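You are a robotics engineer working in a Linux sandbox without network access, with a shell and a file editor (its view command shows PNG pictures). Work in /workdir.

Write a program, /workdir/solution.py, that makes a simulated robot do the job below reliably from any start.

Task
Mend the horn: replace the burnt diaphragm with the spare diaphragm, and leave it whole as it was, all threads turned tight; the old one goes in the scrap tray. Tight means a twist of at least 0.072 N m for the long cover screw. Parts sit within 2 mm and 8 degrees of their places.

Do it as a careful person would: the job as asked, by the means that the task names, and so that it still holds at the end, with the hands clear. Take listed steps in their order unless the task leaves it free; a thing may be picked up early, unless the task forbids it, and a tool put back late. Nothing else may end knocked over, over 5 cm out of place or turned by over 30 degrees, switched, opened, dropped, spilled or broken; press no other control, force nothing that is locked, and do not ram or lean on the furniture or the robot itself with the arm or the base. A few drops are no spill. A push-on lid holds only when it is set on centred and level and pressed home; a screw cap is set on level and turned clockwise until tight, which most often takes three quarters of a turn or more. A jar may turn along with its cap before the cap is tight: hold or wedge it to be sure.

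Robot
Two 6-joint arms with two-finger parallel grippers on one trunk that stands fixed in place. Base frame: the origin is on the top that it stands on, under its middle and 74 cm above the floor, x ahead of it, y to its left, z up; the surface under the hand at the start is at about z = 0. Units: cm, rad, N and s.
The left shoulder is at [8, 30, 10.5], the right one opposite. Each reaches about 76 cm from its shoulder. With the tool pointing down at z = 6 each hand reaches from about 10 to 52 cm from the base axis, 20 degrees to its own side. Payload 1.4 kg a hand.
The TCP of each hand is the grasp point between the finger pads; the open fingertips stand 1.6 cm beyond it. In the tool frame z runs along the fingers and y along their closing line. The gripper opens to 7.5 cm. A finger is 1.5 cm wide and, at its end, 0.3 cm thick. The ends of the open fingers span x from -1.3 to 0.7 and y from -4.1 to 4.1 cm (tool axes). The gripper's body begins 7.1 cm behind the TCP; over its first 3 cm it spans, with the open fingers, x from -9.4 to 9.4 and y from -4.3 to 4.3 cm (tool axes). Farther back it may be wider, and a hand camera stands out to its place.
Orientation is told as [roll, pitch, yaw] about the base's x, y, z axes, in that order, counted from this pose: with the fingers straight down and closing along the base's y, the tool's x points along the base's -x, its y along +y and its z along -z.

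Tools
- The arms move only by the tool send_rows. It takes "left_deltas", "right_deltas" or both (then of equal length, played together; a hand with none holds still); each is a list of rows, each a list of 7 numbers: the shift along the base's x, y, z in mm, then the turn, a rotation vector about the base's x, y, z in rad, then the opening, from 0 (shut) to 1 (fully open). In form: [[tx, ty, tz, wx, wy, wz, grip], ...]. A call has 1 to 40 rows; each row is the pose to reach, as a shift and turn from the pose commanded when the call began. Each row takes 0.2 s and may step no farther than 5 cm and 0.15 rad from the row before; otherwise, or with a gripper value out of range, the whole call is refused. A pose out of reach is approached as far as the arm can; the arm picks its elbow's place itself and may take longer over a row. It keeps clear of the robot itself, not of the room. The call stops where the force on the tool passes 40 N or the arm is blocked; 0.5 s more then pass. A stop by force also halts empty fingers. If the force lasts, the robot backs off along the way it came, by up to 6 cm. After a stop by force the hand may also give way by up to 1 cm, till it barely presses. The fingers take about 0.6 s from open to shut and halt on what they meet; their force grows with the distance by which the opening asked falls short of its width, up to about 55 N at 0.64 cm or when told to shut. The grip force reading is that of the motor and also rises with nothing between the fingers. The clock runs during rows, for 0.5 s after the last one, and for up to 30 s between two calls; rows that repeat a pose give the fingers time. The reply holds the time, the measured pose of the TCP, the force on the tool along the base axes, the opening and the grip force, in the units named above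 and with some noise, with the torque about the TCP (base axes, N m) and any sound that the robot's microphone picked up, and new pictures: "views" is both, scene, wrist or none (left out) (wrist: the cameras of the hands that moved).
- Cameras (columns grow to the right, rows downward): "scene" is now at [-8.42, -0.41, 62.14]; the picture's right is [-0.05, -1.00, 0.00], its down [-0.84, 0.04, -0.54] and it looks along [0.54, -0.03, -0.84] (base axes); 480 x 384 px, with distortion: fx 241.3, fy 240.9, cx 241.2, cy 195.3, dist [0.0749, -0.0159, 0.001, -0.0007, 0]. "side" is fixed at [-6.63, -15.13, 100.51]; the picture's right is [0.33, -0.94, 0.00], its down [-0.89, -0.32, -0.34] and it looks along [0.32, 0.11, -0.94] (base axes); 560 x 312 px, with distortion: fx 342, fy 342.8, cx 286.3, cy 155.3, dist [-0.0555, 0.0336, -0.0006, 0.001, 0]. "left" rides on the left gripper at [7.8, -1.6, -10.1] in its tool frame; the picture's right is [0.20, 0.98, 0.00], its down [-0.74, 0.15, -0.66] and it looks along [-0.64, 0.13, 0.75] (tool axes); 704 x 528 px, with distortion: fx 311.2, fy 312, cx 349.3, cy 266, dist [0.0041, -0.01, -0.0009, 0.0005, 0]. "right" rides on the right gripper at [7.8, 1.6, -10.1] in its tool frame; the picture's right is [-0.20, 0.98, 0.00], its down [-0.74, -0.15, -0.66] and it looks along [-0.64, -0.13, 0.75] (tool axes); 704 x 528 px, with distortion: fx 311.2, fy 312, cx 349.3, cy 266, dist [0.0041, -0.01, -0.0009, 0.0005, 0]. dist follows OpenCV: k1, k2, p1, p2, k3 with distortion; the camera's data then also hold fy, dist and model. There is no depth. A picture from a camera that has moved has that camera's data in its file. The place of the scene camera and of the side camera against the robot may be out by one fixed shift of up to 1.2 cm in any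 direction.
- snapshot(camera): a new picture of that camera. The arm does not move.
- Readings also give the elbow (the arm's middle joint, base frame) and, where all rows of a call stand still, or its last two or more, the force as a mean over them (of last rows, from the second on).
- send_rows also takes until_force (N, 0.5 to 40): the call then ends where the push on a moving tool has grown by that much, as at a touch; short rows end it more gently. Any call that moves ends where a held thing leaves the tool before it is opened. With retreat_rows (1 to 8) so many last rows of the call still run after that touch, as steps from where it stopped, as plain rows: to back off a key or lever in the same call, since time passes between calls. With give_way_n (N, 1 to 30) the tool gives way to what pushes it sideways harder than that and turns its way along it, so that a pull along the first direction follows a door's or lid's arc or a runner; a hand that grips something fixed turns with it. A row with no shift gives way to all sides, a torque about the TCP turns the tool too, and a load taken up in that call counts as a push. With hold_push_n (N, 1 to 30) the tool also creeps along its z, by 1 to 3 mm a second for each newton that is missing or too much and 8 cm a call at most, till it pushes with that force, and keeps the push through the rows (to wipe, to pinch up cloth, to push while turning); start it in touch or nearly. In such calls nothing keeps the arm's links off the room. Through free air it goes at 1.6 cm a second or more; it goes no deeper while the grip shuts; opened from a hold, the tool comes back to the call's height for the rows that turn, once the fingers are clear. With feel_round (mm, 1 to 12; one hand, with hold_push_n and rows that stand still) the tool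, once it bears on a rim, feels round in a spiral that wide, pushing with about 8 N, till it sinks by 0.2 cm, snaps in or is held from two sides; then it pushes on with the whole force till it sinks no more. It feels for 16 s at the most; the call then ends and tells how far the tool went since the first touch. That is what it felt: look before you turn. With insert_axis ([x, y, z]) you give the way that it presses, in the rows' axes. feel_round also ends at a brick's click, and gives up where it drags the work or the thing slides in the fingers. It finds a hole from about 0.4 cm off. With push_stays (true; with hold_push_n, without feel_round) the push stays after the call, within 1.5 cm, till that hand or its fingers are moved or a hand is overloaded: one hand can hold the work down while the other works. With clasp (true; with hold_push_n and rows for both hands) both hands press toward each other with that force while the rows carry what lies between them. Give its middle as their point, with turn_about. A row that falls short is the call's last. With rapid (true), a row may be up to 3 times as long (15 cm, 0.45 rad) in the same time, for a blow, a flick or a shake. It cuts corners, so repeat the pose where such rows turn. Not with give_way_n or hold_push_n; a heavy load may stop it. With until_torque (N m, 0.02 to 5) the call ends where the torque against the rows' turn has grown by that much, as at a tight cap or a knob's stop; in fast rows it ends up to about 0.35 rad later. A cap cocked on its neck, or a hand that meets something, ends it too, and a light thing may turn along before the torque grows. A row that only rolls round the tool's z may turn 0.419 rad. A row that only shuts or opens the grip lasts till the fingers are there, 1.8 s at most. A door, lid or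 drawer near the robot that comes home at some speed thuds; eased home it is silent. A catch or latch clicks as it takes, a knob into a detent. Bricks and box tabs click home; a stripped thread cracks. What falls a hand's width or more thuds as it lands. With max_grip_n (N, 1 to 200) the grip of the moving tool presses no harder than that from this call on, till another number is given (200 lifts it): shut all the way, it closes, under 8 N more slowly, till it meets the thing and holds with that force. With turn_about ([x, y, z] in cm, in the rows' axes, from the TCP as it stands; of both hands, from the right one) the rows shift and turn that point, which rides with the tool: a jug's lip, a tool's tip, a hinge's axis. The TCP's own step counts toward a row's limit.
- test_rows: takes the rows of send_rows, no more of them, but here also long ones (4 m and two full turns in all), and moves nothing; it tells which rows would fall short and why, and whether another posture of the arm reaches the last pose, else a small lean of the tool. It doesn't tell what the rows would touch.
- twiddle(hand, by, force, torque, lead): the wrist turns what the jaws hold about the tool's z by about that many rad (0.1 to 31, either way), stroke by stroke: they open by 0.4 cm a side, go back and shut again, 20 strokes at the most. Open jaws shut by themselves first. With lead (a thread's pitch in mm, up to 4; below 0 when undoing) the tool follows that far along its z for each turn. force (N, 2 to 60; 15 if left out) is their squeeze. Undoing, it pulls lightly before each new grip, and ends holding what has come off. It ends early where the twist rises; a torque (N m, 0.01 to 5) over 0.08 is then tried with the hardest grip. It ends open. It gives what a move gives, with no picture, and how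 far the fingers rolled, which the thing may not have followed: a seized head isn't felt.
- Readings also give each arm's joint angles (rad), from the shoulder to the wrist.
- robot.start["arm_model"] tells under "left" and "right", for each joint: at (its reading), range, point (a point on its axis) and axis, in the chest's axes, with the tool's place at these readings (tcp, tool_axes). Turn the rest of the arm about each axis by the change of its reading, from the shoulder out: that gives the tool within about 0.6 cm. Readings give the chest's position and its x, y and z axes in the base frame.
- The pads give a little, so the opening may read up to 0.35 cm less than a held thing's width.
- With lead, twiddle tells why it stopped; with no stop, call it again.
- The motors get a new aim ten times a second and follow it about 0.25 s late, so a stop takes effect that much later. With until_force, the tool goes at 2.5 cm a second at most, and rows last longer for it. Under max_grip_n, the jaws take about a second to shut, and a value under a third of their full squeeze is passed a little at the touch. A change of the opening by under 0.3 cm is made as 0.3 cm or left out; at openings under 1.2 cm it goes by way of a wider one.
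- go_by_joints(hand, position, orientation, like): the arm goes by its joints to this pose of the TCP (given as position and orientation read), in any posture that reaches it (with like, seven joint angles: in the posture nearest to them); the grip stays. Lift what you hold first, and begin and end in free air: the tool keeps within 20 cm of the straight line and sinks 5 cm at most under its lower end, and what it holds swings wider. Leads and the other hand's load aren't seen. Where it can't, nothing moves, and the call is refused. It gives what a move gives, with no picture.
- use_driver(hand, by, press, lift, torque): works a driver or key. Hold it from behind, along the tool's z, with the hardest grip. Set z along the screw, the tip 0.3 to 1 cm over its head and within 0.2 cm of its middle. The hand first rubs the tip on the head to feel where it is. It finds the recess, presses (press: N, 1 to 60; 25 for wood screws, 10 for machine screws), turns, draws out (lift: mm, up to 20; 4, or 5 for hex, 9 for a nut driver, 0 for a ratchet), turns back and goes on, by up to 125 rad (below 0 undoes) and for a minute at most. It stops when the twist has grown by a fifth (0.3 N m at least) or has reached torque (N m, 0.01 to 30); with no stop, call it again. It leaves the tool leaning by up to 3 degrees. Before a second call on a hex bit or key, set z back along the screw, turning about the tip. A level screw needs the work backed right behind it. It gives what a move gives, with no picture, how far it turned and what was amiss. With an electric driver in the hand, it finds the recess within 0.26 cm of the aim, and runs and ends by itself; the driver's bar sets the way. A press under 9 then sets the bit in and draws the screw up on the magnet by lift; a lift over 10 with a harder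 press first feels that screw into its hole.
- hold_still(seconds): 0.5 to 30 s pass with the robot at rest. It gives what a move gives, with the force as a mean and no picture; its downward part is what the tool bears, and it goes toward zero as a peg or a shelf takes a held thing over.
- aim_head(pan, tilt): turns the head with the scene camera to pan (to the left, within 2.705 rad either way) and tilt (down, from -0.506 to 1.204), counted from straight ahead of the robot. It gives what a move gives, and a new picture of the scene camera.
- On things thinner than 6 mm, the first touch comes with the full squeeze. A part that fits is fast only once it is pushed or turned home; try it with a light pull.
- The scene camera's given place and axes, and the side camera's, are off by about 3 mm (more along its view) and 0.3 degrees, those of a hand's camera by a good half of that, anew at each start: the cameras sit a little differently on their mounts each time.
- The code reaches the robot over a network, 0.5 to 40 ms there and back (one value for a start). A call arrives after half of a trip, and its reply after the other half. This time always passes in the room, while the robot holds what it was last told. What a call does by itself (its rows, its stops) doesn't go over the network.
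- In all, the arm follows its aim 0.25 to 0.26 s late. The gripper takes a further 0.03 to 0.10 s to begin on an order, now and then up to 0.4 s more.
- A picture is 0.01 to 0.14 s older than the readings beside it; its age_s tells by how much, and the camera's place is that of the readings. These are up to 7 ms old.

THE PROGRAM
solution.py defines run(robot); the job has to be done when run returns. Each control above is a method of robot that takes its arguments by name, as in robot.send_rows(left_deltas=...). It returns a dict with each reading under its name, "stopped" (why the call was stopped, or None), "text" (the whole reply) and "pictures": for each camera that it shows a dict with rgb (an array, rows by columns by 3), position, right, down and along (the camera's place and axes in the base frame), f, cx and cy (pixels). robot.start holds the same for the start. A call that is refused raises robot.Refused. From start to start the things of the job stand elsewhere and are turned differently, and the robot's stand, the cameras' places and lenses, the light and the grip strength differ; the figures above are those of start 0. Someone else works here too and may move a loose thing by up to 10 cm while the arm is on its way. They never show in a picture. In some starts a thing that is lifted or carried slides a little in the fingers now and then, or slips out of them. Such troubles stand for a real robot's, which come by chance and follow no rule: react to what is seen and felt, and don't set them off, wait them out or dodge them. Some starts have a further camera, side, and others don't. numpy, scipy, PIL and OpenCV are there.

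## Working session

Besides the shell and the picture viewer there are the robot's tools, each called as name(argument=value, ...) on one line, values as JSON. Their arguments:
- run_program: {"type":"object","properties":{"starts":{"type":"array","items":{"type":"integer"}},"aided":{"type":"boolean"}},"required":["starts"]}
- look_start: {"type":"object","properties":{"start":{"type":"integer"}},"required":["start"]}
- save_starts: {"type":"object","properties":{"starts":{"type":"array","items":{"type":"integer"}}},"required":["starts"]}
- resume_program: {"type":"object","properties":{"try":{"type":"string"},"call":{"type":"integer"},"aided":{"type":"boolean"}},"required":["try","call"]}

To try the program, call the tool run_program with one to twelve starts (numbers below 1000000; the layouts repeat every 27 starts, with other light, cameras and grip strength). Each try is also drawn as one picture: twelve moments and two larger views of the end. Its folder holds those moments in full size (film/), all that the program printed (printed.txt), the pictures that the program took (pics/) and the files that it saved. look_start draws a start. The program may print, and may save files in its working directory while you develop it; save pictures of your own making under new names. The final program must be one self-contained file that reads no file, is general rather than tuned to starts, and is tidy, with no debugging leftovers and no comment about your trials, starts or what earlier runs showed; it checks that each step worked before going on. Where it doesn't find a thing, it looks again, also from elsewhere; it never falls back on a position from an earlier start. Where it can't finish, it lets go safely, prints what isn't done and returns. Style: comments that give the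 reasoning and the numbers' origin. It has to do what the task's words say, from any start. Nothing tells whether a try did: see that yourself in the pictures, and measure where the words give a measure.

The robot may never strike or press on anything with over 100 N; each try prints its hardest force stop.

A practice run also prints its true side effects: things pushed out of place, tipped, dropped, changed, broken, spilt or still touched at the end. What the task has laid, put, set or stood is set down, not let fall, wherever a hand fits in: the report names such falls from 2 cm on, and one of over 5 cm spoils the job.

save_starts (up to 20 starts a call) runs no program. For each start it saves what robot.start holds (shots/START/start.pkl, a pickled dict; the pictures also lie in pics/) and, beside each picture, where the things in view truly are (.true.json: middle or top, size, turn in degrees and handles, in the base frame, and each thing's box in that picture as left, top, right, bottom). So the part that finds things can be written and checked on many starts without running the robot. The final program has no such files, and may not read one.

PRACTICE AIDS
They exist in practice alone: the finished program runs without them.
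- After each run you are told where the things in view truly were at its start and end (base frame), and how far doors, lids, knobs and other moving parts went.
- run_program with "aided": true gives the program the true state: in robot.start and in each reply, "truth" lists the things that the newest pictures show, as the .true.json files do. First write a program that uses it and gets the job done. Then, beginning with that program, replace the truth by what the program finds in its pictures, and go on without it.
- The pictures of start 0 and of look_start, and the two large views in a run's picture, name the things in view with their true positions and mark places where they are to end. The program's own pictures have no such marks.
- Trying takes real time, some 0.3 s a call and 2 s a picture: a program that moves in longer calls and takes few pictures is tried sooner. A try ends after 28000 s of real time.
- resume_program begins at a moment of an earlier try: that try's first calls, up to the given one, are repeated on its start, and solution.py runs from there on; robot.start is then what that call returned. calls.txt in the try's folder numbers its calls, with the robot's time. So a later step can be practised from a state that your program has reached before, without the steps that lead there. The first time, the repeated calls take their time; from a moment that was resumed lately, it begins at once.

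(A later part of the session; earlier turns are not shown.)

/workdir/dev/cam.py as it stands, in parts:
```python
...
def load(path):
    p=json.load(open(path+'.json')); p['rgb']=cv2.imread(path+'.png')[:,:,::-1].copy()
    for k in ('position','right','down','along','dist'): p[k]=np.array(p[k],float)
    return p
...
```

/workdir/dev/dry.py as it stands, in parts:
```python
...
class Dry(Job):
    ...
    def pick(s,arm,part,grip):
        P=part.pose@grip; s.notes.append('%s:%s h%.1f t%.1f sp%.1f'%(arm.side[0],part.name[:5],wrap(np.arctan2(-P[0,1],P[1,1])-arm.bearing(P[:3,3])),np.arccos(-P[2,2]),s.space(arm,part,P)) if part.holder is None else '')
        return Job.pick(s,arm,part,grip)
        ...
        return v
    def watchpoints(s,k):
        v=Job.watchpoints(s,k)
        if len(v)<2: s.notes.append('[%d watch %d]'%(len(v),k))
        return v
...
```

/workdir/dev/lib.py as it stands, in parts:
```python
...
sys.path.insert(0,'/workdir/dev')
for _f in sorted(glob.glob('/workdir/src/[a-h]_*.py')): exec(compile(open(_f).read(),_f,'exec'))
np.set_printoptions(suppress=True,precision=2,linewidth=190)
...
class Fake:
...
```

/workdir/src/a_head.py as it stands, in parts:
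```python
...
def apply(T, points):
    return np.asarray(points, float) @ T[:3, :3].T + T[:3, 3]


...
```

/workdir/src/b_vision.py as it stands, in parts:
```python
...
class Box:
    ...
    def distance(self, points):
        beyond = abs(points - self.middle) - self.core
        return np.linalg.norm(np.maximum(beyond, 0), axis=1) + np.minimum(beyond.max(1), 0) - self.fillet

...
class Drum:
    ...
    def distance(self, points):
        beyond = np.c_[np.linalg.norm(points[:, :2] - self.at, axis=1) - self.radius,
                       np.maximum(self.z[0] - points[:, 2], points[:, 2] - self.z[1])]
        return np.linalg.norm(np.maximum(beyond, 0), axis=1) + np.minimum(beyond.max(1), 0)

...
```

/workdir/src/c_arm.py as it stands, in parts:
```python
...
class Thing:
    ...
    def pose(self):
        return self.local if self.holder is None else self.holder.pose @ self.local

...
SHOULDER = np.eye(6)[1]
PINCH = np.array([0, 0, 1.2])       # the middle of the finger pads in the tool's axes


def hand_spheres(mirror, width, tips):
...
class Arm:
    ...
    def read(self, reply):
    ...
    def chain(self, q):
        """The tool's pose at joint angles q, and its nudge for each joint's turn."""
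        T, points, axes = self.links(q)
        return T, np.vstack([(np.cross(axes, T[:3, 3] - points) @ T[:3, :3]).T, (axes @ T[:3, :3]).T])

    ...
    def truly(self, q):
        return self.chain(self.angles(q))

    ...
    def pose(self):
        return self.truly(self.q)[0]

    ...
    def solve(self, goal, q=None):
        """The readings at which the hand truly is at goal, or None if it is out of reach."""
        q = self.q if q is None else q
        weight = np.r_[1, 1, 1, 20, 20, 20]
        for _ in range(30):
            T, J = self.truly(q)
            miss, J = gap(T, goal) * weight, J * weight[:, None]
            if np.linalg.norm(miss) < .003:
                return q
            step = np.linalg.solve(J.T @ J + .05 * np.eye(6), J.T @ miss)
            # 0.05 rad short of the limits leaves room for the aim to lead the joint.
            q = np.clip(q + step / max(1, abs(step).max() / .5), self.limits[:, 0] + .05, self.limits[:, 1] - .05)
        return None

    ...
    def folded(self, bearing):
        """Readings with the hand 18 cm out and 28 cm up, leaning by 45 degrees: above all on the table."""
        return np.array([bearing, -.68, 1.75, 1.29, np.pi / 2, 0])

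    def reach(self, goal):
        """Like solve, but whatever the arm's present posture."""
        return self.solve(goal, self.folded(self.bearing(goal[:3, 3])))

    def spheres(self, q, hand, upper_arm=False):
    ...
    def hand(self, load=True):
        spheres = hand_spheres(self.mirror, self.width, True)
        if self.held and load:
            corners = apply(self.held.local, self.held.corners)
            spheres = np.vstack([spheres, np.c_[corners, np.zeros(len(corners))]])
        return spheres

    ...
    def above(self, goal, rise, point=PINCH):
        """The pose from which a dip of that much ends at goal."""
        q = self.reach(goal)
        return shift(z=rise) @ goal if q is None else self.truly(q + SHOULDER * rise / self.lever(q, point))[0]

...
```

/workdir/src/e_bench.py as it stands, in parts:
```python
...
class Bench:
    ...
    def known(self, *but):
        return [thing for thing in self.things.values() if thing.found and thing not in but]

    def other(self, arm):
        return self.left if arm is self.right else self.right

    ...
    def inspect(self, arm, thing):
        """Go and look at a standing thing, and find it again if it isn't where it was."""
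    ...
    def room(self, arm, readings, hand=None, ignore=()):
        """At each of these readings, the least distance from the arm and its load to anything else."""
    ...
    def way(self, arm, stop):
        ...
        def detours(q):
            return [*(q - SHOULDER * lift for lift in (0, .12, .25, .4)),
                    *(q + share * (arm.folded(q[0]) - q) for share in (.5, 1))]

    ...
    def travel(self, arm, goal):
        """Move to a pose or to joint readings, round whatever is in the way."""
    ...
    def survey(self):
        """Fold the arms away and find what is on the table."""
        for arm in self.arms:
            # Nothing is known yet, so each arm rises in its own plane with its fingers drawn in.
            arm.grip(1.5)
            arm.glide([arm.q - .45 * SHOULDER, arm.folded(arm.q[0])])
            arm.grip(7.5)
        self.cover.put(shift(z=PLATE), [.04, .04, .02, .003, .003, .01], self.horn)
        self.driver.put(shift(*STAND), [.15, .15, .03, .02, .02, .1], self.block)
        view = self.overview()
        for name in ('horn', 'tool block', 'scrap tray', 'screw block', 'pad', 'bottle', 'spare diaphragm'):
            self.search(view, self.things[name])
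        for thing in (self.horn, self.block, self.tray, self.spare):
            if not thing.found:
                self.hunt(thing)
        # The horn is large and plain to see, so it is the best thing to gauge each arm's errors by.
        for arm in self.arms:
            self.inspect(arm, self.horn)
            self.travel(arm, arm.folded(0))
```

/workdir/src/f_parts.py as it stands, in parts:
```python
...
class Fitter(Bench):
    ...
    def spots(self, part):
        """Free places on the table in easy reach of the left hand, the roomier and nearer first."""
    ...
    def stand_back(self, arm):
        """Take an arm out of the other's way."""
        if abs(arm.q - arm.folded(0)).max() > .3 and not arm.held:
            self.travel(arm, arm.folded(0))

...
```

View /workdir/v/a.png

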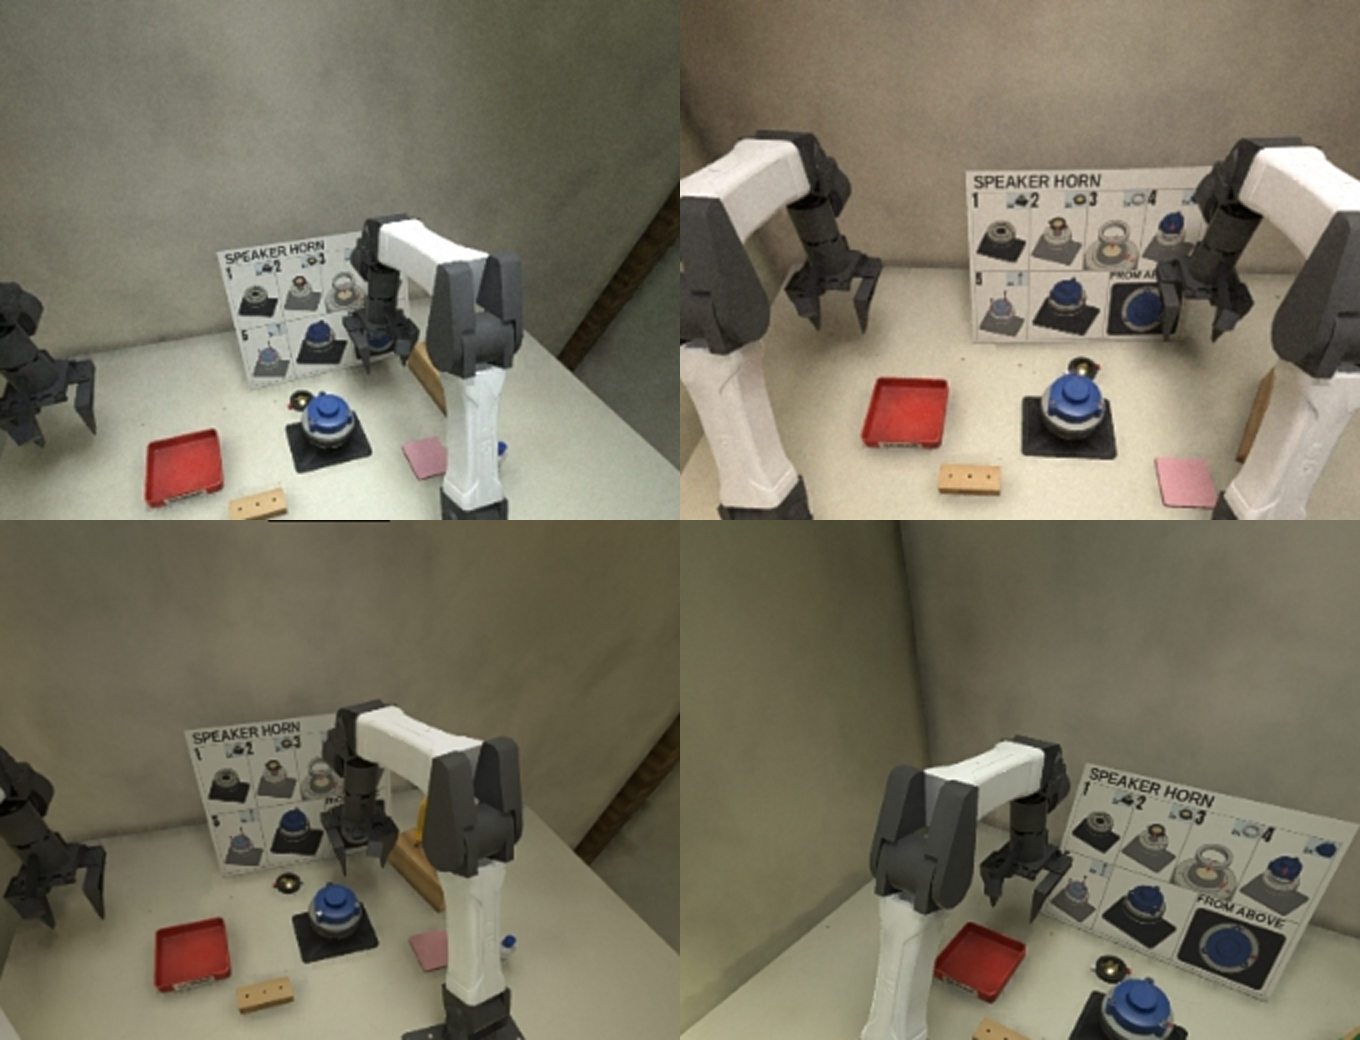

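```bash
cd /workdir && python - <<'E'
import re
def sub(f,a,b,n=1):
    s=open(f).read(); assert s.count(a)>=1,(f,a); open(f,'w').write(s.replace(a,b) if n==0 else s.replace(a,b,n))
sub('src/c_arm.py','''        return np.array([bearing, -.68, 1.75, 1.29, np.pi / 2, 0])

    def reach(self, goal):
        """Like solve, but whatever the arm's present posture."""
        return self.solve(goal, self.folded(self.bearing(goal[:3, 3])))
''','''        return np.array([bearing * self.mirror, -.68, 1.75, 1.29, np.pi / 2, 0])

    def reach(self, goal):
        """Like solve, but whatever the arm's present posture.

        The first guess is in closed form, from the arm model's build: the shoulder lies 2 cm ahead of
        the foot, three links of 26.4, 25.2 and 7.4 cm swing in one plane, and they end in the wrist.
        """
        wrist = apply(goal, WRIST)
        bearing = self.bearing(wrist)
        R = rot(-bearing * UP) @ goal[:3, :3] * [-1, 1, -1]
        pitch, roll, spin = np.arctan2(R[0, 2], R[2, 2]), np.arcsin(R[1, 2].clip(-1, 1)), np.arctan2(R[1, 0], R[1, 1])
        out = np.linalg.norm((wrist - self.points[0])[:2]) - 2 + 7.4 * np.sin(pitch)
        up = wrist[2] - self.points[1, 2] + 7.4 * np.cos(pitch)
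        cosine = (out ** 2 + up ** 2 - 26.4 ** 2 - 25.2 ** 2) / (2 * 26.4 * 25.2)
        bend = np.arccos(np.clip(cosine, -1, .99))
        shoulder = np.arctan2(out, up) - np.arctan2(25.2 * np.sin(bend), 26.4 + 25.2 * np.cos(bend))
        q = np.array([bearing * self.mirror, shoulder, bend + .24, np.pi + pitch - shoulder - bend - .24,
                      np.pi / 2 + roll * self.mirror, -spin * self.mirror])
        if cosine > 1.05 or (q < self.limits[:, 0] - .05).any() or (q > self.limits[:, 1] + .05).any():
            return None
        return self.solve(goal, q)
''')
sub('src/c_arm.py','''PINCH = np.array([0, 0, 1.2])       # the middle of the finger pads in the tool's axes
''','''PINCH = np.array([0, 0, 1.2])       # the middle of the finger pads in the tool's axes
WRIST = np.array([-4.4, 0, -16.6])  # where the last two joints' axes meet
''')
sub('src/c_arm.py','for _ in range(30):\n            T, J = self.truly(q)','for _ in range(12):\n            T, J = self.truly(q)')
sub('src/e_bench.py','arm.folded(q[0]) - q)','arm.folded(q[0] * arm.mirror) - q)')
sub('src/e_bench.py','arm.folded(arm.q[0])]','arm.folded(0)]')
E
cat > dev/t24.py <<'E'
from lib import *
st=pickle.load(open('/workdir/shots/0/start.pkl','rb')); j=Job(Fake(st))
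rng=np.random.default_rng(0)
for a in j.arms:
    print(apply(inv(a.home),a.points[4:]), a.axes[4:]@a.home[:3,:3])
    s=a.solve; bad=0; er=[]; t0=time.time()
    for k in range(300):
        q=np.array([rng.uniform(-1.4,1.4),rng.uniform(-.7,1.4),rng.uniform(.6,2.6),rng.uniform(-1.4,1.45),rng.uniform(.6,2.5),rng.uniform(-1.9,1.9)])
        T=a.chain(q)[0]
        a.solve=lambda g,q:q; g=a.reach(T); a.solve=s; r=a.reach(T)
        if r is None or abs(r-q).max()>.02: bad+=1
        else: er.append(g-q)
    print(bad,np.mean(er,0),np.std(er,0),time.time()-t0)
E
python dev/t24.py; cd dev; (timeout 550 python dry.py 0 1 2 3 4 5 6 7 8 9 10 11 12 > /tmp/d1.txt 2>&1 &  timeout 550 python dry.py $(seq 13 26) > /tmp/d2.txt 2>&1; wait); cat /tmp/d1.txt /tmp/d2.txt
```

```text
[[ -8.35  -0.04 -16.63]
 [ -4.4    0.   -13.1 ]] [[-1.   -0.01 -0.  ]
 [-0.   -0.   -1.  ]]
19 [-0.  0. -0.  0. -0.  0.] [0. 0. 0. 0. 0. 0.] 0.14556431770324707
[[ -8.35   0.04 -16.63]
 [ -4.4    0.01 -13.1 ]] [[ 1.   -0.01  0.  ]
 [-0.    0.    1.  ]]
19 [ 0.  0. -0.  0. -0.  0.] [0. 0. 0. 0. 0. 0.] 0.1449422836303711
0 5s rows 1080 r:spare h-0.3 t0.3 sp2.7 >(14,1) r:spare h0.6 t0.3 sp2.7 >(35,6) r:spare h0.4 t0.3 sp1.6 >(17,2) r:spare h-0.5 t0.3 sp2.4 >(35,6) r:spare h0.4 t0.3 sp1.6 >(17,2) r:spare h-0.5 t0.3 sp2.4 >(35,6) r:spare h0.4 t0.3 sp1.6 >(17,2) FAIL lay the spare diaphragm ready: the spare diaphragm could not be moved ['<lambda>', 'persist']
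1 5s rows 1124 r:spare h-1.3 t0.1 sp2.8 >(29,11) [1 views l spare diaphragm] r:spare h1.5 t0.6 sp1.3 >(14,1) r:spare h0.7 t0.3 sp2.7 >(32,8) r:spare h0.0 t0.3 sp1.8 >(18,-2) r:spare h-0.7 t0.3 sp2.7 >(32,8) r:spare h1.6 t0.3 sp2.0 >(13,5) [1 views l spare diaphragm] r:spare h0.6 t0.3 sp2.3 >(32,8) FAIL lay the spare diaphragm ready: the spare diaphragm could not be moved ['<lambda>', 'persist']
2 5s rows 1030 r:spare h-0.3 t0.3 sp1.9 >(23,-13) r:spare h-0.1 t0.3 sp2.7 >(15,-3) r:spare h-0.6 t0.3 sp2.7 >(35,6) r:spare h0.4 t0.3 sp1.6 >(17,2) r:spare h-0.5 t0.3 sp2.4 >(35,6) r:spare h0.4 t0.3 sp1.6 >(17,2) r:spare h-0.5 t0.3 sp2.4 >(35,6) FAIL lay the spare diaphragm ready: the spare diaphragm could not be moved ['<lambda>', 'persist']
3 3s rows 474 r:spare h-1.0 t0.3 sp1.5 >(18,-14) r:spare h0.7 t0.3 sp2.7 >(12,-4) r:spare h0.4 t0.3 sp1.3 FAIL lay the spare diaphragm ready: there is no free way for the right arm ['<lambda>', 'persist', 'make_ready', 'park_part', 'pick', 'pick', 'travel', 'way']
4 0s rows 208 [0 views r spare diaphragm] [0 views r spare diaphragm] [0 views r spare diaphragm] [0 views r spare diaphragm] FAIL lay the spare diaphragm ready: the spare diaphragm can not be seen well ['<lambda>', 'persist', 'inspect']
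5 5s rows 1023 r:spare h0.1 t0.3 sp2.7 >(23,-13) r:spare h-0.1 t0.3 sp2.7 >(15,-3) r:spare h-0.6 t0.3 sp2.7 >(35,6) r:spare h0.4 t0.3 sp1.6 >(17,2) r:spare h-0.5 t0.3 sp2.4 >(35,6) r:spare h0.4 t0.3 sp1.6 >(17,2) r:spare h-0.5 t0.3 sp2.4 >(35,6) FAIL lay the spare diaphragm ready: the spare diaphragm could not be moved ['<lambda>', 'persist']
6 5s rows 1095 r:spare h1.3 t0.3 sp1.8 >(35,6) [1 views l spare diaphragm] r:spare h0.4 t0.3 sp1.6 >(17,2) r:spare h-0.5 t0.3 sp2.4 >(35,6) r:spare h0.4 t0.3 sp1.6 >(17,2) r:spare h-0.5 t0.3 sp2.4 >(35,6) r:spare h0.4 t0.3 sp1.6 >(17,2) r:spare h-0.5 t0.3 sp2.4 >(35,6) FAIL lay the spare diaphragm ready: the spare diaphragm could not be moved ['<lambda>', 'persist']
7 5s rows 1034 r:spare h0.0 t0.3 sp2.1 >(15,-3) r:spare h-0.6 t0.3 sp2.7 >(35,6) r:spare h0.4 t0.3 sp1.6 >(17,2) r:spare h-0.5 t0.3 sp2.4 >(35,6) r:spare h0.4 t0.3 sp1.6 >(17,2) r:spare h-0.5 t0.3 sp2.4 >(35,6) r:spare h0.4 t0.3 sp1.6 >(17,2) FAIL lay the spare diaphragm ready: the spare diaphragm could not be moved ['<lambda>', 'persist']
8 1s rows 199 [1 views r spare diaphragm] r:spare h-0.8 t0.3 sp2.7 FAIL lay the spare diaphragm ready: there is no free way for the right arm ['<lambda>', 'persist', 'make_ready', 'park_part', 'pick', 'pick', 'travel', 'way']
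9 2s rows 323 r:spare h0.6 t0.3 sp1.5 >(14,-15) r:spare h-0.4 t0.1 sp1.4 FAIL lay the spare diaphragm ready: there is no free way for the right arm ['<lambda>', 'persist', 'make_ready', 'park_part', 'pick', 'pick', 'travel', 'way']
10 4s rows 1046 r:spare h1.6 t0.3 sp2.7 >(35,-0) r:spare h1.5 t0.3 sp2.1 >(12,-7) r:spare h-0.1 t0.3 sp2.7 >(13,5) [1 views l spare diaphragm] r:spare h0.5 t0.3 sp2.2 >(35,-0) r:spare h1.5 t0.3 sp2.1 >(12,-7) r:spare h-0.1 t0.3 sp2.7 >(13,5) [1 views l spare diaphragm] r:spare h0.5 t0.3 sp2.2 >(35,-0) FAIL lay the spare diaphragm ready: the spare diaphragm could not be moved ['<lambda>', 'persist']
11 9s rows 1019 r:spare h0.1 t0.3 sp2.7 >(17,2) r:spare h-0.5 t0.6 sp1.9 >(35,21) [1 views l spare diaphragm] r:spare h-0.1 t0.6 sp1.4 >(15,6) [1 views l spare diaphragm] r:spare h-0.2 t0.6 sp2.4 >(30,20) [1 views l spare diaphragm] r:spare h0.1 t0.6 sp1.3 >(14,1) r:spare h-0.3 t0.6 sp2.3 >(30,20) [1 views l spare diaphragm] r:spare h0.1 t0.6 sp1.3 >(14,1) FAIL lay the spare diaphragm ready: the spare diaphragm could not be moved ['<lambda>', 'persist']
12 3s rows 1717 >(34,49) >(30,20) >(34,33) l:spare h-1.3 t0.6 sp0.9 l:ring h0.1 t0.6 sp1.4 l:cover h-0.0 t0.6 sp3.2
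13 3s rows 1687 >(18,7) >(12,-7) >(34,33) l:spare h-0.3 t0.6 sp1.3 l:ring h-0.0 t0.6 sp2.1 l:cover h0.0 t0.6 sp4.3
14 5s rows 1042 r:spare h-0.0 t0.3 sp2.7 >(17,-10) r:spare h-0.1 t0.3 sp2.7 >(14,1) r:spare h0.7 t0.6 sp2.4 >(29,11) r:spare h1.5 t0.6 sp1.3 >(18,-2) r:spare h0.9 t0.6 sp2.3 >(29,11) r:spare h1.5 t0.6 sp1.4 >(18,-2) r:spare h0.9 t0.6 sp2.3 >(29,11) FAIL lay the spare diaphragm ready: the spare diaphragm could not be moved ['<lambda>', 'persist']
15 5s rows 1064 r:spare h0.5 t0.3 sp2.4 >(32,8) [1 views l spare diaphragm] r:spare h0.0 t0.3 sp1.9 >(18,-2) r:spare h0.9 t0.6 sp2.3 >(29,11) r:spare h1.5 t0.6 sp1.3 >(18,-2) r:spare h0.9 t0.6 sp2.3 >(29,11) r:spare h1.5 t0.6 sp1.3 >(18,-2) r:spare h0.9 t0.6 sp2.3 >(29,11) FAIL lay the spare diaphragm ready: the spare diaphragm could not be moved ['<lambda>', 'persist']
16 4s rows 1019 r:spare h-0.6 t0.3 sp2.0 >(23,-13) r:spare h-0.1 t0.3 sp2.7 >(15,-3) r:spare h-0.6 t0.3 sp2.7 >(35,6) r:spare h0.4 t0.3 sp1.6 >(17,2) r:spare h-0.5 t0.3 sp2.4 >(35,6) r:spare h0.4 t0.3 sp1.6 >(17,2) r:spare h-0.5 t0.3 sp2.4 >(35,6) FAIL lay the spare diaphragm ready: the spare diaphragm could not be moved ['<lambda>', 'persist']
17 3s rows 483 r:spare h-0.4 t0.3 sp2.2 >(18,-14) r:spare h0.7 t0.3 sp2.7 >(12,-4) r:spare h0.4 t0.3 sp1.3 FAIL lay the spare diaphragm ready: there is no free way for the right arm ['<lambda>', 'persist', 'make_ready', 'park_part', 'pick', 'pick', 'travel', 'way']
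18 4s rows 1064 r:spare h1.3 t0.3 sp1.8 >(15,-3) r:spare h0.7 t0.3 sp2.7 >(32,8) r:spare h0.0 t0.3 sp1.8 >(18,-2) r:spare h-0.7 t0.3 sp2.7 >(32,8) r:spare h1.6 t0.3 sp2.0 >(13,5) [1 views l spare diaphragm] r:spare h0.6 t0.3 sp2.3 >(32,8) r:spare h0.0 t0.3 sp1.8 >(18,-2) FAIL lay the spare diaphragm ready: the spare diaphragm could not be moved ['<lambda>', 'persist']
19 5s rows 1089 r:spare h0.8 t0.3 sp2.7 >(35,6) [1 views l spare diaphragm] r:spare h0.4 t0.3 sp1.6 >(17,2) r:spare h-0.5 t0.3 sp2.4 >(35,6) r:spare h0.4 t0.3 sp1.6 >(17,2) r:spare h-0.5 t0.3 sp2.4 >(35,6) r:spare h0.4 t0.3 sp1.6 >(17,2) r:spare h-0.5 t0.3 sp2.4 >(35,6) FAIL lay the spare diaphragm ready: the spare diaphragm could not be moved ['<lambda>', 'persist']
20 1s rows 310 r:spare h0.1 t0.3 sp2.7 >(14,-15) r:spare h-0.4 t0.1 sp1.4 FAIL lay the spare diaphragm ready: there is no free way for the right arm ['<lambda>', 'persist', 'make_ready', 'park_part', 'pick', 'pick', 'travel', 'way']
21 5s rows 1041 r:spare h-0.1 t0.3 sp2.7 >(15,-3) r:spare h-0.6 t0.3 sp2.7 >(35,6) r:spare h0.4 t0.3 sp1.6 >(17,2) r:spare h-0.5 t0.3 sp2.4 >(35,6) r:spare h0.4 t0.3 sp1.6 >(17,2) r:spare h-0.5 t0.3 sp2.4 >(35,6) r:spare h0.4 t0.3 sp1.6 >(17,2) FAIL lay the spare diaphragm ready: the spare diaphragm could not be moved ['<lambda>', 'persist']
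22 5s rows 1026 r:spare h0.1 t0.3 sp2.6 >(23,-13) r:spare h-0.1 t0.3 sp2.7 >(15,-3) r:spare h-0.6 t0.3 sp2.7 >(35,6) r:spare h0.4 t0.3 sp1.6 >(17,2) r:spare h-0.5 t0.3 sp2.4 >(35,6) r:spare h0.4 t0.3 sp1.6 >(17,2) r:spare h-0.5 t0.3 sp2.4 >(35,6) FAIL lay the spare diaphragm ready: the spare diaphragm could not be moved ['<lambda>', 'persist']
23 4s rows 1091 r:spare h-0.1 t0.1 sp1.7 >(29,11) [1 views l spare diaphragm] r:spare h1.5 t0.6 sp1.3 >(13,5) [1 views l spare diaphragm] r:spare h0.6 t0.3 sp2.3 >(32,8) r:spare h1.6 t0.3 sp2.0 >(13,5) [1 views l spare diaphragm] r:spare h0.6 t0.3 sp2.3 >(32,8) r:spare h1.6 t0.3 sp2.0 >(13,5) [1 views l spare diaphragm] r:spare h0.6 t0.3 sp2.3 >(32,8) FAIL lay the spare diaphragm ready: the spare diaphragm could not be moved ['<lambda>', 'persist']
24 5s rows 1056 r:spare h1.7 t0.3 sp2.7 >(12,-7) r:spare h-0.1 t0.3 sp2.7 >(13,5) [1 views l spare diaphragm] r:spare h0.5 t0.3 sp2.1 >(35,-0) r:spare h1.5 t0.3 sp2.1 >(12,-7) r:spare h-0.1 t0.3 sp2.7 >(13,5) [1 views l spare diaphragm] r:spare h0.5 t0.3 sp2.1 >(35,-0) r:spare h1.5 t0.3 sp2.1 >(12,-7) FAIL lay the spare diaphragm ready: the spare diaphragm could not be moved ['<lambda>', 'persist']
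25 5s rows 1079 r:spare h0.8 t0.3 sp2.7 >(35,6) [1 views l spare diaphragm] r:spare h0.4 t0.3 sp1.6 >(17,2) r:spare h-0.5 t0.3 sp2.4 >(35,6) r:spare h0.4 t0.3 sp1.6 >(17,2) r:spare h-0.5 t0.3 sp2.4 >(35,6) r:spare h0.4 t0.3 sp1.6 >(17,2) r:spare h-0.5 t0.3 sp2.4 >(35,6) FAIL lay the spare diaphragm ready: the spare diaphragm could not be moved ['<lambda>', 'persist']
26 1s rows 206 r:spare h-0.1 t0.3 sp1.8 FAIL lay the spare diaphragm ready: there is no free way for the right arm ['<lambda>', 'persist', 'make_ready', 'park_part', 'pick', 'pick', 'travel', 'way']
```

```bash
cd /workdir && cat > dev/ed.py <<'E'
def sub(f,a,b,n=1):
    f='/workdir/src/'+{'a':'a_head','b':'b_vision','c':'c_arm','d':'d_models','e':'e_bench','f':'f_parts','g':'g_job','h':'h_run'}[f]+'.py'
    s=open(f).read(); assert s.count(a)>=1,(f,a); assert n==0 or s.count(a)==1,('many',a); open(f,'w').write(s.replace(a,b))
E
cd dev && python - <<'E'
from ed import sub
sub('e','''        hand, other = arm.hand() if hand is None else hand, self.other(arm)
        spheres = np.array([arm.spheres(q, hand) for q in readings])
        points, far = spheres[..., :3].reshape(-1, 3), other.spheres(other.q, other.hand(), True)
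        # The robot itself keeps its arms about 2 cm farther apart than they need.
        gaps = [points[:, 2], (cdist(points, far[:, :3]) - far[:, 3]).min(1) - 2]
        gaps += [solid.distance(points) for solid in FIXTURES]
''','''        hand, other = arm.hand() if hand is None else hand, self.other(arm)
        spheres = np.array([arm.spheres(q, hand) for q in readings])
        points = spheres[..., :3].reshape(-1, 3)
        gaps = [points[:, 2], (points - [self.back, 0, 0]) @ LEAFLET_FACE]
        gaps += [solid.distance(points) for solid in FIXTURES]
        if other not in ignore:
            # The robot itself keeps its arms about 2 cm farther apart than they need.
            far = other.spheres(other.q, other.hand(), True)
            gaps.append((cdist(points, far[:, :3]) - far[:, 3]).min(1) - 2)
''')
sub('e','''        self.false_leads = []
''','''        self.false_leads = []
        self.back = 70.     # how far ahead the table is free
''')
sub('e','''on the table keeps to its plane
''','''on the table keeps to its plane
LEAFLET_FACE = np.array([-.85, 0, .53])         # the leaflet leans back by a little over 30 degrees
''')
sub('e','''        # The horn is large and plain''','''        # The leaflet stands behind all the other things, with a finger's breadth to spare at least.
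        self.back = max(self.horn.pose[0, 3] + 11, self.spare.pose[0, 3] + 5.5)
        # The horn is large and plain''')
sub('e','''            self.inspect(arm, self.horn)
            self.travel(arm, arm.folded(0))''','''            self.inspect(arm, self.horn)''')
sub('e','''        """Go and look at a standing thing, and find it again if it isn't where it was."""
''','''        """Go and look at a standing thing, and find it again if it isn't where it was."""
        self.stand_back(self.other(arm))
''')
sub('f','''    def stand_back(self, arm):
        """Take an arm out of the other's way."""
        if abs(arm.q - arm.folded(0)).max() > .3 and not arm.held:
            self.travel(arm, arm.folded(0))

''','')
sub('e','''    def survey(self):''','''    def stand_back(self, arm):
        """Take an empty hand out of the other's way."""
        if not arm.held:
            self.travel(arm, arm.folded(-.3 * arm.mirror))

    def survey(self):''')
sub('e','if abs(stop - arm.q).max() < .02 or','if abs(stop - arm.q).max() < .025 or')
sub('e','((.3, 2, 11), (.3, 4, 16), (.6, 9, 16), (.6, 13, 22), (.6, 14, 26))','((.3, 2, 11), (.3, 4, 16), (.6, 9, 16), (.6, 13, 22), (.6, 14, 26), (.1, -1, 9))')
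sub('f','''        return self.room(arm, np.linspace(low, high, 3), hand, [part]).min()''','''        # The other hand makes way unless it holds something.
        ignore = [part] if self.other(arm).held else [part, self.other(arm)]
        return self.room(arm, np.linspace(low, high, 3), hand, ignore).min()''')
sub('f','''        self.travel(arm, arm.above(part.pose @ grip, 5))
''','''        self.stand_back(self.other(arm))
        self.travel(arm, arm.above(part.pose @ grip, 5))
''')
sub('f','''        self.stand_back(self.other(arm))
        if not self.pick(arm, part, grip):''','''        if not self.pick(arm, part, grip):''')
sub('f','''        # The leaflet stands behind the horn, and the table ends beyond y = 50.
        usable = (free > 1.5) & (spots[:, 0] < self.horn.pose[0, 3] + 3) & (spots[:, 1] < 50)''','''        # The table ends beyond y = 50.
        usable = (free > 1.5) & (spots[:, 0] < self.back - 8) & (spots[:, 1] < 50)''')
sub('g','''        self.stand_back(self.left)
        for _ in range(3):
            self.inspect(arm, self.block)''','''        for _ in range(3):
            self.inspect(arm, self.block)''')
sub('g','''        self.stand_back(self.left)
        self.inspect(arm, self.block)''','''        self.inspect(arm, self.block)''')
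E
cat > dryall.sh <<'E'
cd /workdir/dev; (timeout 550 python dry.py $(seq 0 13) > /tmp/d1.txt 2>&1 &  timeout 550 python dry.py $(seq 14 26) > /tmp/d2.txt 2>&1; wait); cat /tmp/d1.txt /tmp/d2.txt | cut -c1-420
E
bash dryall.sh
```

```text
0 2s rows 1653 >(40,33) >(35,6) >(39,18) l:spare h-1.3 t0.6 sp2.4 l:ring h-0.2 t0.6 sp1.3 l:cover h-0.0 t0.6 sp4.3
1 3s rows 1753 r:spare h0.2 t0.3 sp2.7 >(18,-2) >(13,-11) >(31,38) >(34,23) l:spare h0.0 t0.6 sp2.4 l:ring h0.0 t0.6 sp2.1 l:cover h0.0 t0.6 sp2.6
2 3s rows 1761 r:spare h-0.3 t0.3 sp1.9 >(23,-13) >(40,33) >(35,6) >(39,18) l:spare h0.0 t0.6 sp2.4 l:ring h-0.2 t0.6 sp1.3 l:cover h-0.0 t0.6 sp4.3
3 3s rows 1759 r:spare h-1.0 t0.1 sp1.8 >(35,-0) >(18,-14) >(36,27) >(34,13) l:spare h0.0 t0.6 sp1.0 l:ring h0.0 t0.6 sp2.1 l:cover h0.0 t0.6 sp4.3
4 0s rows 209 [0 views r spare diaphragm] [0 views r spare diaphragm] [0 views r spare diaphragm] [0 views r spare diaphragm] FAIL lay the spare diaphragm ready: the spare diaphragm can not be seen well ['<lambda>', 'persist', 'inspect']
5 3s rows 1750 r:spare h0.1 t0.3 sp2.7 >(23,-13) >(40,33) >(35,6) >(39,18) l:spare h0.0 t0.6 sp2.4 l:ring h-0.2 t0.6 sp1.3 l:cover h-0.0 t0.6 sp4.3
6 3s rows 1832 l:spare h-1.5 t0.3 sp2.2 >(21,-9) >(40,33) >(35,6) >(39,18) l:spare h0.0 t0.6 sp2.4 l:ring h-0.2 t0.6 sp1.3 l:cover h-0.0 t0.6 sp4.3
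7 2s rows 1641 >(40,33) >(35,6) >(39,18) l:spare h-1.0 t0.6 sp2.2 l:ring h-0.2 t0.6 sp1.3 l:cover h-0.0 t0.6 sp4.3
8 1s rows 190 r:spare h-0.8 t0.3 sp2.7 FAIL lay the spare diaphragm ready: there is no free way for the right arm ['<lambda>', 'persist', 'make_ready', 'park_part', 'pick', 'pick', 'travel', 'way']
9 3s rows 1756 r:spare h0.6 t0.3 sp1.5 >(14,-15) [1 views r tool block] >(31,35) >(35,6) >(29,18) l:spare h0.0 t0.6 sp2.4 l:ring h-0.2 t0.6 sp1.2 l:cover h0.0 t0.6 sp4.3 [1 views r tool block]
10 3s rows 1755 r:spare h1.6 t0.3 sp2.4 >(35,-0) >(18,-14) >(36,27) >(34,13) l:spare h0.0 t0.6 sp1.0 l:ring h0.0 t0.6 sp2.1 l:cover h0.0 t0.6 sp4.3
11 2s rows 1689 >(34,49) >(30,20) >(34,33) l:spare h-0.8 t0.6 sp0.8 l:ring h0.1 t0.6 sp1.4 l:cover h-0.0 t0.6 sp3.2
12 3s rows 1760 >(34,49) >(30,20) >(34,33) l:spare h-1.3 t0.6 sp0.9 l:ring h0.1 t0.6 sp1.4 l:cover h-0.0 t0.6 sp3.2
13 3s rows 1726 >(18,7) >(12,-7) >(34,33) l:spare h-0.3 t0.6 sp1.3 l:ring h-0.0 t0.6 sp2.1 l:cover h0.0 t0.6 sp4.3
14 3s rows 1785 r:spare h-0.0 t0.3 sp2.7 >(17,-10) >(35,39) >(21,-0) >(34,23) l:spare h0.0 t0.6 sp2.4 l:ring h0.0 t0.6 sp2.1 l:cover h0.0 t0.6 sp4.3
15 3s rows 1814 r:spare h0.5 t0.3 sp2.4 >(32,8) >(17,-10) >(21,-0) >(34,23) l:spare h-0.2 t0.6 sp1.0 l:ring h-0.0 t0.6 sp2.1 l:cover h0.0 t0.6 sp4.3
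16 3s rows 1756 r:spare h-0.6 t0.3 sp2.0 >(23,-13) >(40,33) >(35,6) >(39,18) l:spare h0.0 t0.6 sp2.4 l:ring h-0.2 t0.6 sp1.3 l:cover h-0.0 t0.6 sp4.3
17 3s rows 1786 r:spare h-0.4 t0.3 sp2.2 >(18,-14) >(35,-0) >(32,27) >(34,13) l:spare h0.0 t0.6 sp2.4 l:ring h-0.0 t0.6 sp2.1 l:cover h0.0 t0.6 sp2.8
18 2s rows 1637 >(13,5) >(21,-0) >(34,23) l:spare h0.0 t0.6 sp1.5 l:ring h-0.1 t0.6 sp1.6 l:cover h0.0 t0.6 sp4.2
19 3s rows 1853 l:spare h1.4 t0.3 sp2.7 >(18,-14) >(40,33) >(25,-7) >(39,18) l:spare h0.0 t0.6 sp2.4 l:ring h-0.0 t0.6 sp2.1 l:cover h-0.0 t0.6 sp4.3
20 3s rows 1764 r:spare h0.1 t0.3 sp2.7 >(14,-15) >(30,40) >(27,3) >(29,18) l:spare h0.0 t0.6 sp2.4 l:ring h-0.1 t0.6 sp1.4 l:cover h-0.0 t0.6 sp4.3
21 2s rows 1627 >(40,33) >(35,6) >(39,18) l:spare h-0.6 t0.6 sp1.9 l:ring h-0.2 t0.6 sp1.3 l:cover h-0.0 t0.6 sp4.3
22 3s rows 1760 r:spare h0.1 t0.3 sp2.6 >(23,-13) >(40,33) >(35,6) >(39,18) l:spare h0.0 t0.6 sp2.4 l:ring h-0.2 t0.6 sp1.3 l:cover h-0.0 t0.6 sp4.3
23 2s rows 269 l:spare h1.5 t0.3 sp1.8 >(14,1) FAIL lay the spare diaphragm ready: there is no free way for the left arm ['<lambda>', 'persist', 'make_ready', 'park_part', 'set_down', 'set_down', 'travel', 'way']
24 4s rows 1750 r:spare h1.7 t0.3 sp2.7 >(18,-14) >(35,-0) >(32,27) >(34,13) l:spare h0.0 t0.6 sp2.4 l:ring h-0.0 t0.6 sp2.1 l:cover h0.0 t0.6 sp2.8
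25 3s rows 1890 l:spare h1.4 t0.3 sp2.7 >(23,-13) >(40,33) >(35,6) >(39,18) l:spare h0.0 t0.6 sp2.4 l:ring h-0.2 t0.6 sp1.3 l:cover h-0.0 t0.6 sp4.3
26 2s rows 981 >(35,39) >(10,4) >(34,23) l:spare h-0.4 t0.6 sp2.4 l:ring h-0.0 t0.6 sp1.3 FAIL put in the ring: there is no free way for the left arm ['<lambda>', 'persist', 'install', 'pick', 'pick', 'travel', 'way']
```

```bash
cd /workdir/dev && python - <<'E'
s=open('dry.py').read()
s=s.replace("    def watchpoints(s,k):","""    def way(s,arm,stop):
        try: return Job.way(s,arm,stop)
        except GiveUp:
            if os.environ.get('DBG'):
                print('from',arm.q,arm.pose[:3,3],'to',stop,arm.truly(stop)[0][:3,3])
                for q in np.linspace(arm.q,stop,12):
                    sp=arm.spheres(q,arm.hand()); g={f'fix{k}':f.distance(sp[:,:3])-sp[:,3] for k,f in enumerate(FIXTURES)}
                    for t in s.known(arm.held): g[t.name]=np.min([x.distance(apply(inv(t.pose),sp[:,:3])) for x in t.solids],0)-sp[:,3]
                    g['table']=sp[:,2]-sp[:,3]
                    n=min(g,key=lambda n:g[n].min()); print(s.room(arm,[q]),n,g[n].min().round(1),g[n].argmin(),len(sp),sp[g[n].argmin()])
            raise
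    def watchpoints(s,k):""")
open('dry.py','w').write(s)
E
DBG=1 python dry.py 8 23 26 | cut -c1-200
```

```text
from [ 1.07 -0.72  2.13  1.44  1.57  0.  ] [ 11.09 -20.61  16.  ] to [ 1.13 -0.96  2.6   0.9   1.8   0.84] [ 13.54 -15.33   8.03]
[5.34] fix3 5.3 22 63 [ 14.61 -22.98  16.51   0.47]
[4.27] fix3 4.3 12 63 [  4.19 -28.29  22.27   3.  ]
[3.19] fix3 3.2 12 63 [  3.72 -27.5   21.19   3.  ]
[2.12] fix3 2.1 12 63 [  3.3  -26.66  20.12   3.  ]
[1.06] fix3 1.1 12 63 [  2.94 -25.77  19.06   3.  ]
[0.1] fix3 0.1 12 63 [  2.63 -24.84  18.03   3.  ]
[-0.4] fix3 -0.4 12 63 [  2.37 -23.86  17.02   3.  ]
[-0.19] fix3 -0.2 12 63 [  2.18 -22.86  16.05   3.  ]
[0.58] fix3 0.6 12 63 [  2.05 -21.82  15.13   3.  ]
[1.34] fix3 1.3 13 63 [  5.45 -21.76  17.67   2.5 ]
[1.36] fix3 1.4 13 63 [  5.36 -21.1   16.79   2.5 ]
[1.7] fix3 1.7 13 63 [  5.31 -20.43  15.94   2.5 ]
8 1s rows 190 r:spare h-0.8 t0.3 sp2.7 FAIL lay the spare diaphragm ready: there is no free way for the right arm ['<lambda>', 'persist', 'make_ready', 'park_part', 'pick', 'pick', 'travel', 'way', 'w
from [1.4  0.35 1.68 1.02 1.87 1.54] [13.14 -7.1   5.37] to [ 1.27 -0.06  2.1   0.76  1.33 -0.92] [14.51  0.51  7.19]
[1.86] pad 1.9 91 127 [16.59 -5.52  2.66  0.  ]
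[0.28] fix0 0.3 12 127 [ 2.35 -6.36 13.33  3.  ]
[-2.6] fix0 -2.6 12 127 [ 2.32 -3.13 13.85  3.  ]
[-3.66] fix0 -3.7 12 127 [ 2.84  0.03 14.31  3.  ]
[-1.57] fix0 -1.6 12 127 [ 3.9   3.02 14.65  3.  ]
[1.38] fix0 1.4 12 127 [ 5.44  5.7  14.82  3.  ]
[3.73] table 3.7 91 127 [15.2  -3.06  3.73  0.  ]
[3.93] table 3.9 91 127 [14.99 -3.    3.93  0.  ]
[4.16] table 4.2 118 127 [14.82 -0.59  4.16  0.  ]
[4.22] table 4.2 101 127 [13.24  3.8   4.22  0.  ]
[3.7] fix0 3.7 44 127 [ 8.33 -1.42 15.3   1.26]
[3.22] fix0 3.2 44 127 [ 7.97  0.18 15.27  1.26]
23 2s rows 269 l:spare h1.5 t0.3 sp1.8 >(14,1) FAIL lay the spare diaphragm ready: there is no free way for the left arm ['<lambda>', 'persist', 'make_ready', 'park_part', 'set_down', 'set_down', 'tra
from [ 1.3  -0.1   1.96  1.2   1.28 -1.29] [12.12  5.51 11.  ] to [ 1.4  -0.58  2.62  0.3   1.57  0.  ] [10.48  3.97  7.24]
[3.24] fix0 3.2 0 63 [ 6.49  5.39 21.61  1.7 ]
[2.95] fix0 3.0 0 63 [ 6.33  5.14 21.02  1.7 ]
[2.71] fix0 2.7 0 63 [ 6.23  4.88 20.49  1.7 ]
[2.52] fix0 2.5 0 63 [ 6.18  4.63 20.04  1.7 ]
[2.15] fix0 2.2 44 63 [ 4.5   5.24 17.01  1.26]
[1.75] fix0 1.7 44 63 [ 4.47  4.72 16.69  1.26]
[1.42] fix0 1.4 44 63 [ 4.51  4.22 16.46  1.26]
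[1.2] fix0 1.2 44 63 [ 4.61  3.77 16.35  1.26]
[1.1] fix0 1.1 44 63 [ 4.77  3.39 16.34  1.26]
[1.11] fix0 1.1 44 63 [ 4.99  3.09 16.42  1.26]
[1.25] fix0 1.3 44 63 [ 5.27  2.89 16.6   1.26]
[1.51] fix0 1.5 44 63 [ 5.6   2.81 16.85  1.26]
26 2s rows 981 >(35,39) >(10,4) >(34,23) l:spare h-0.4 t0.6 sp2.4 l:ring h-0.0 t0.6 sp1.3 FAIL put in the ring: there is no free way for the left arm ['<lambda>', 'persist', 'install', 'pick', 'pick',
```

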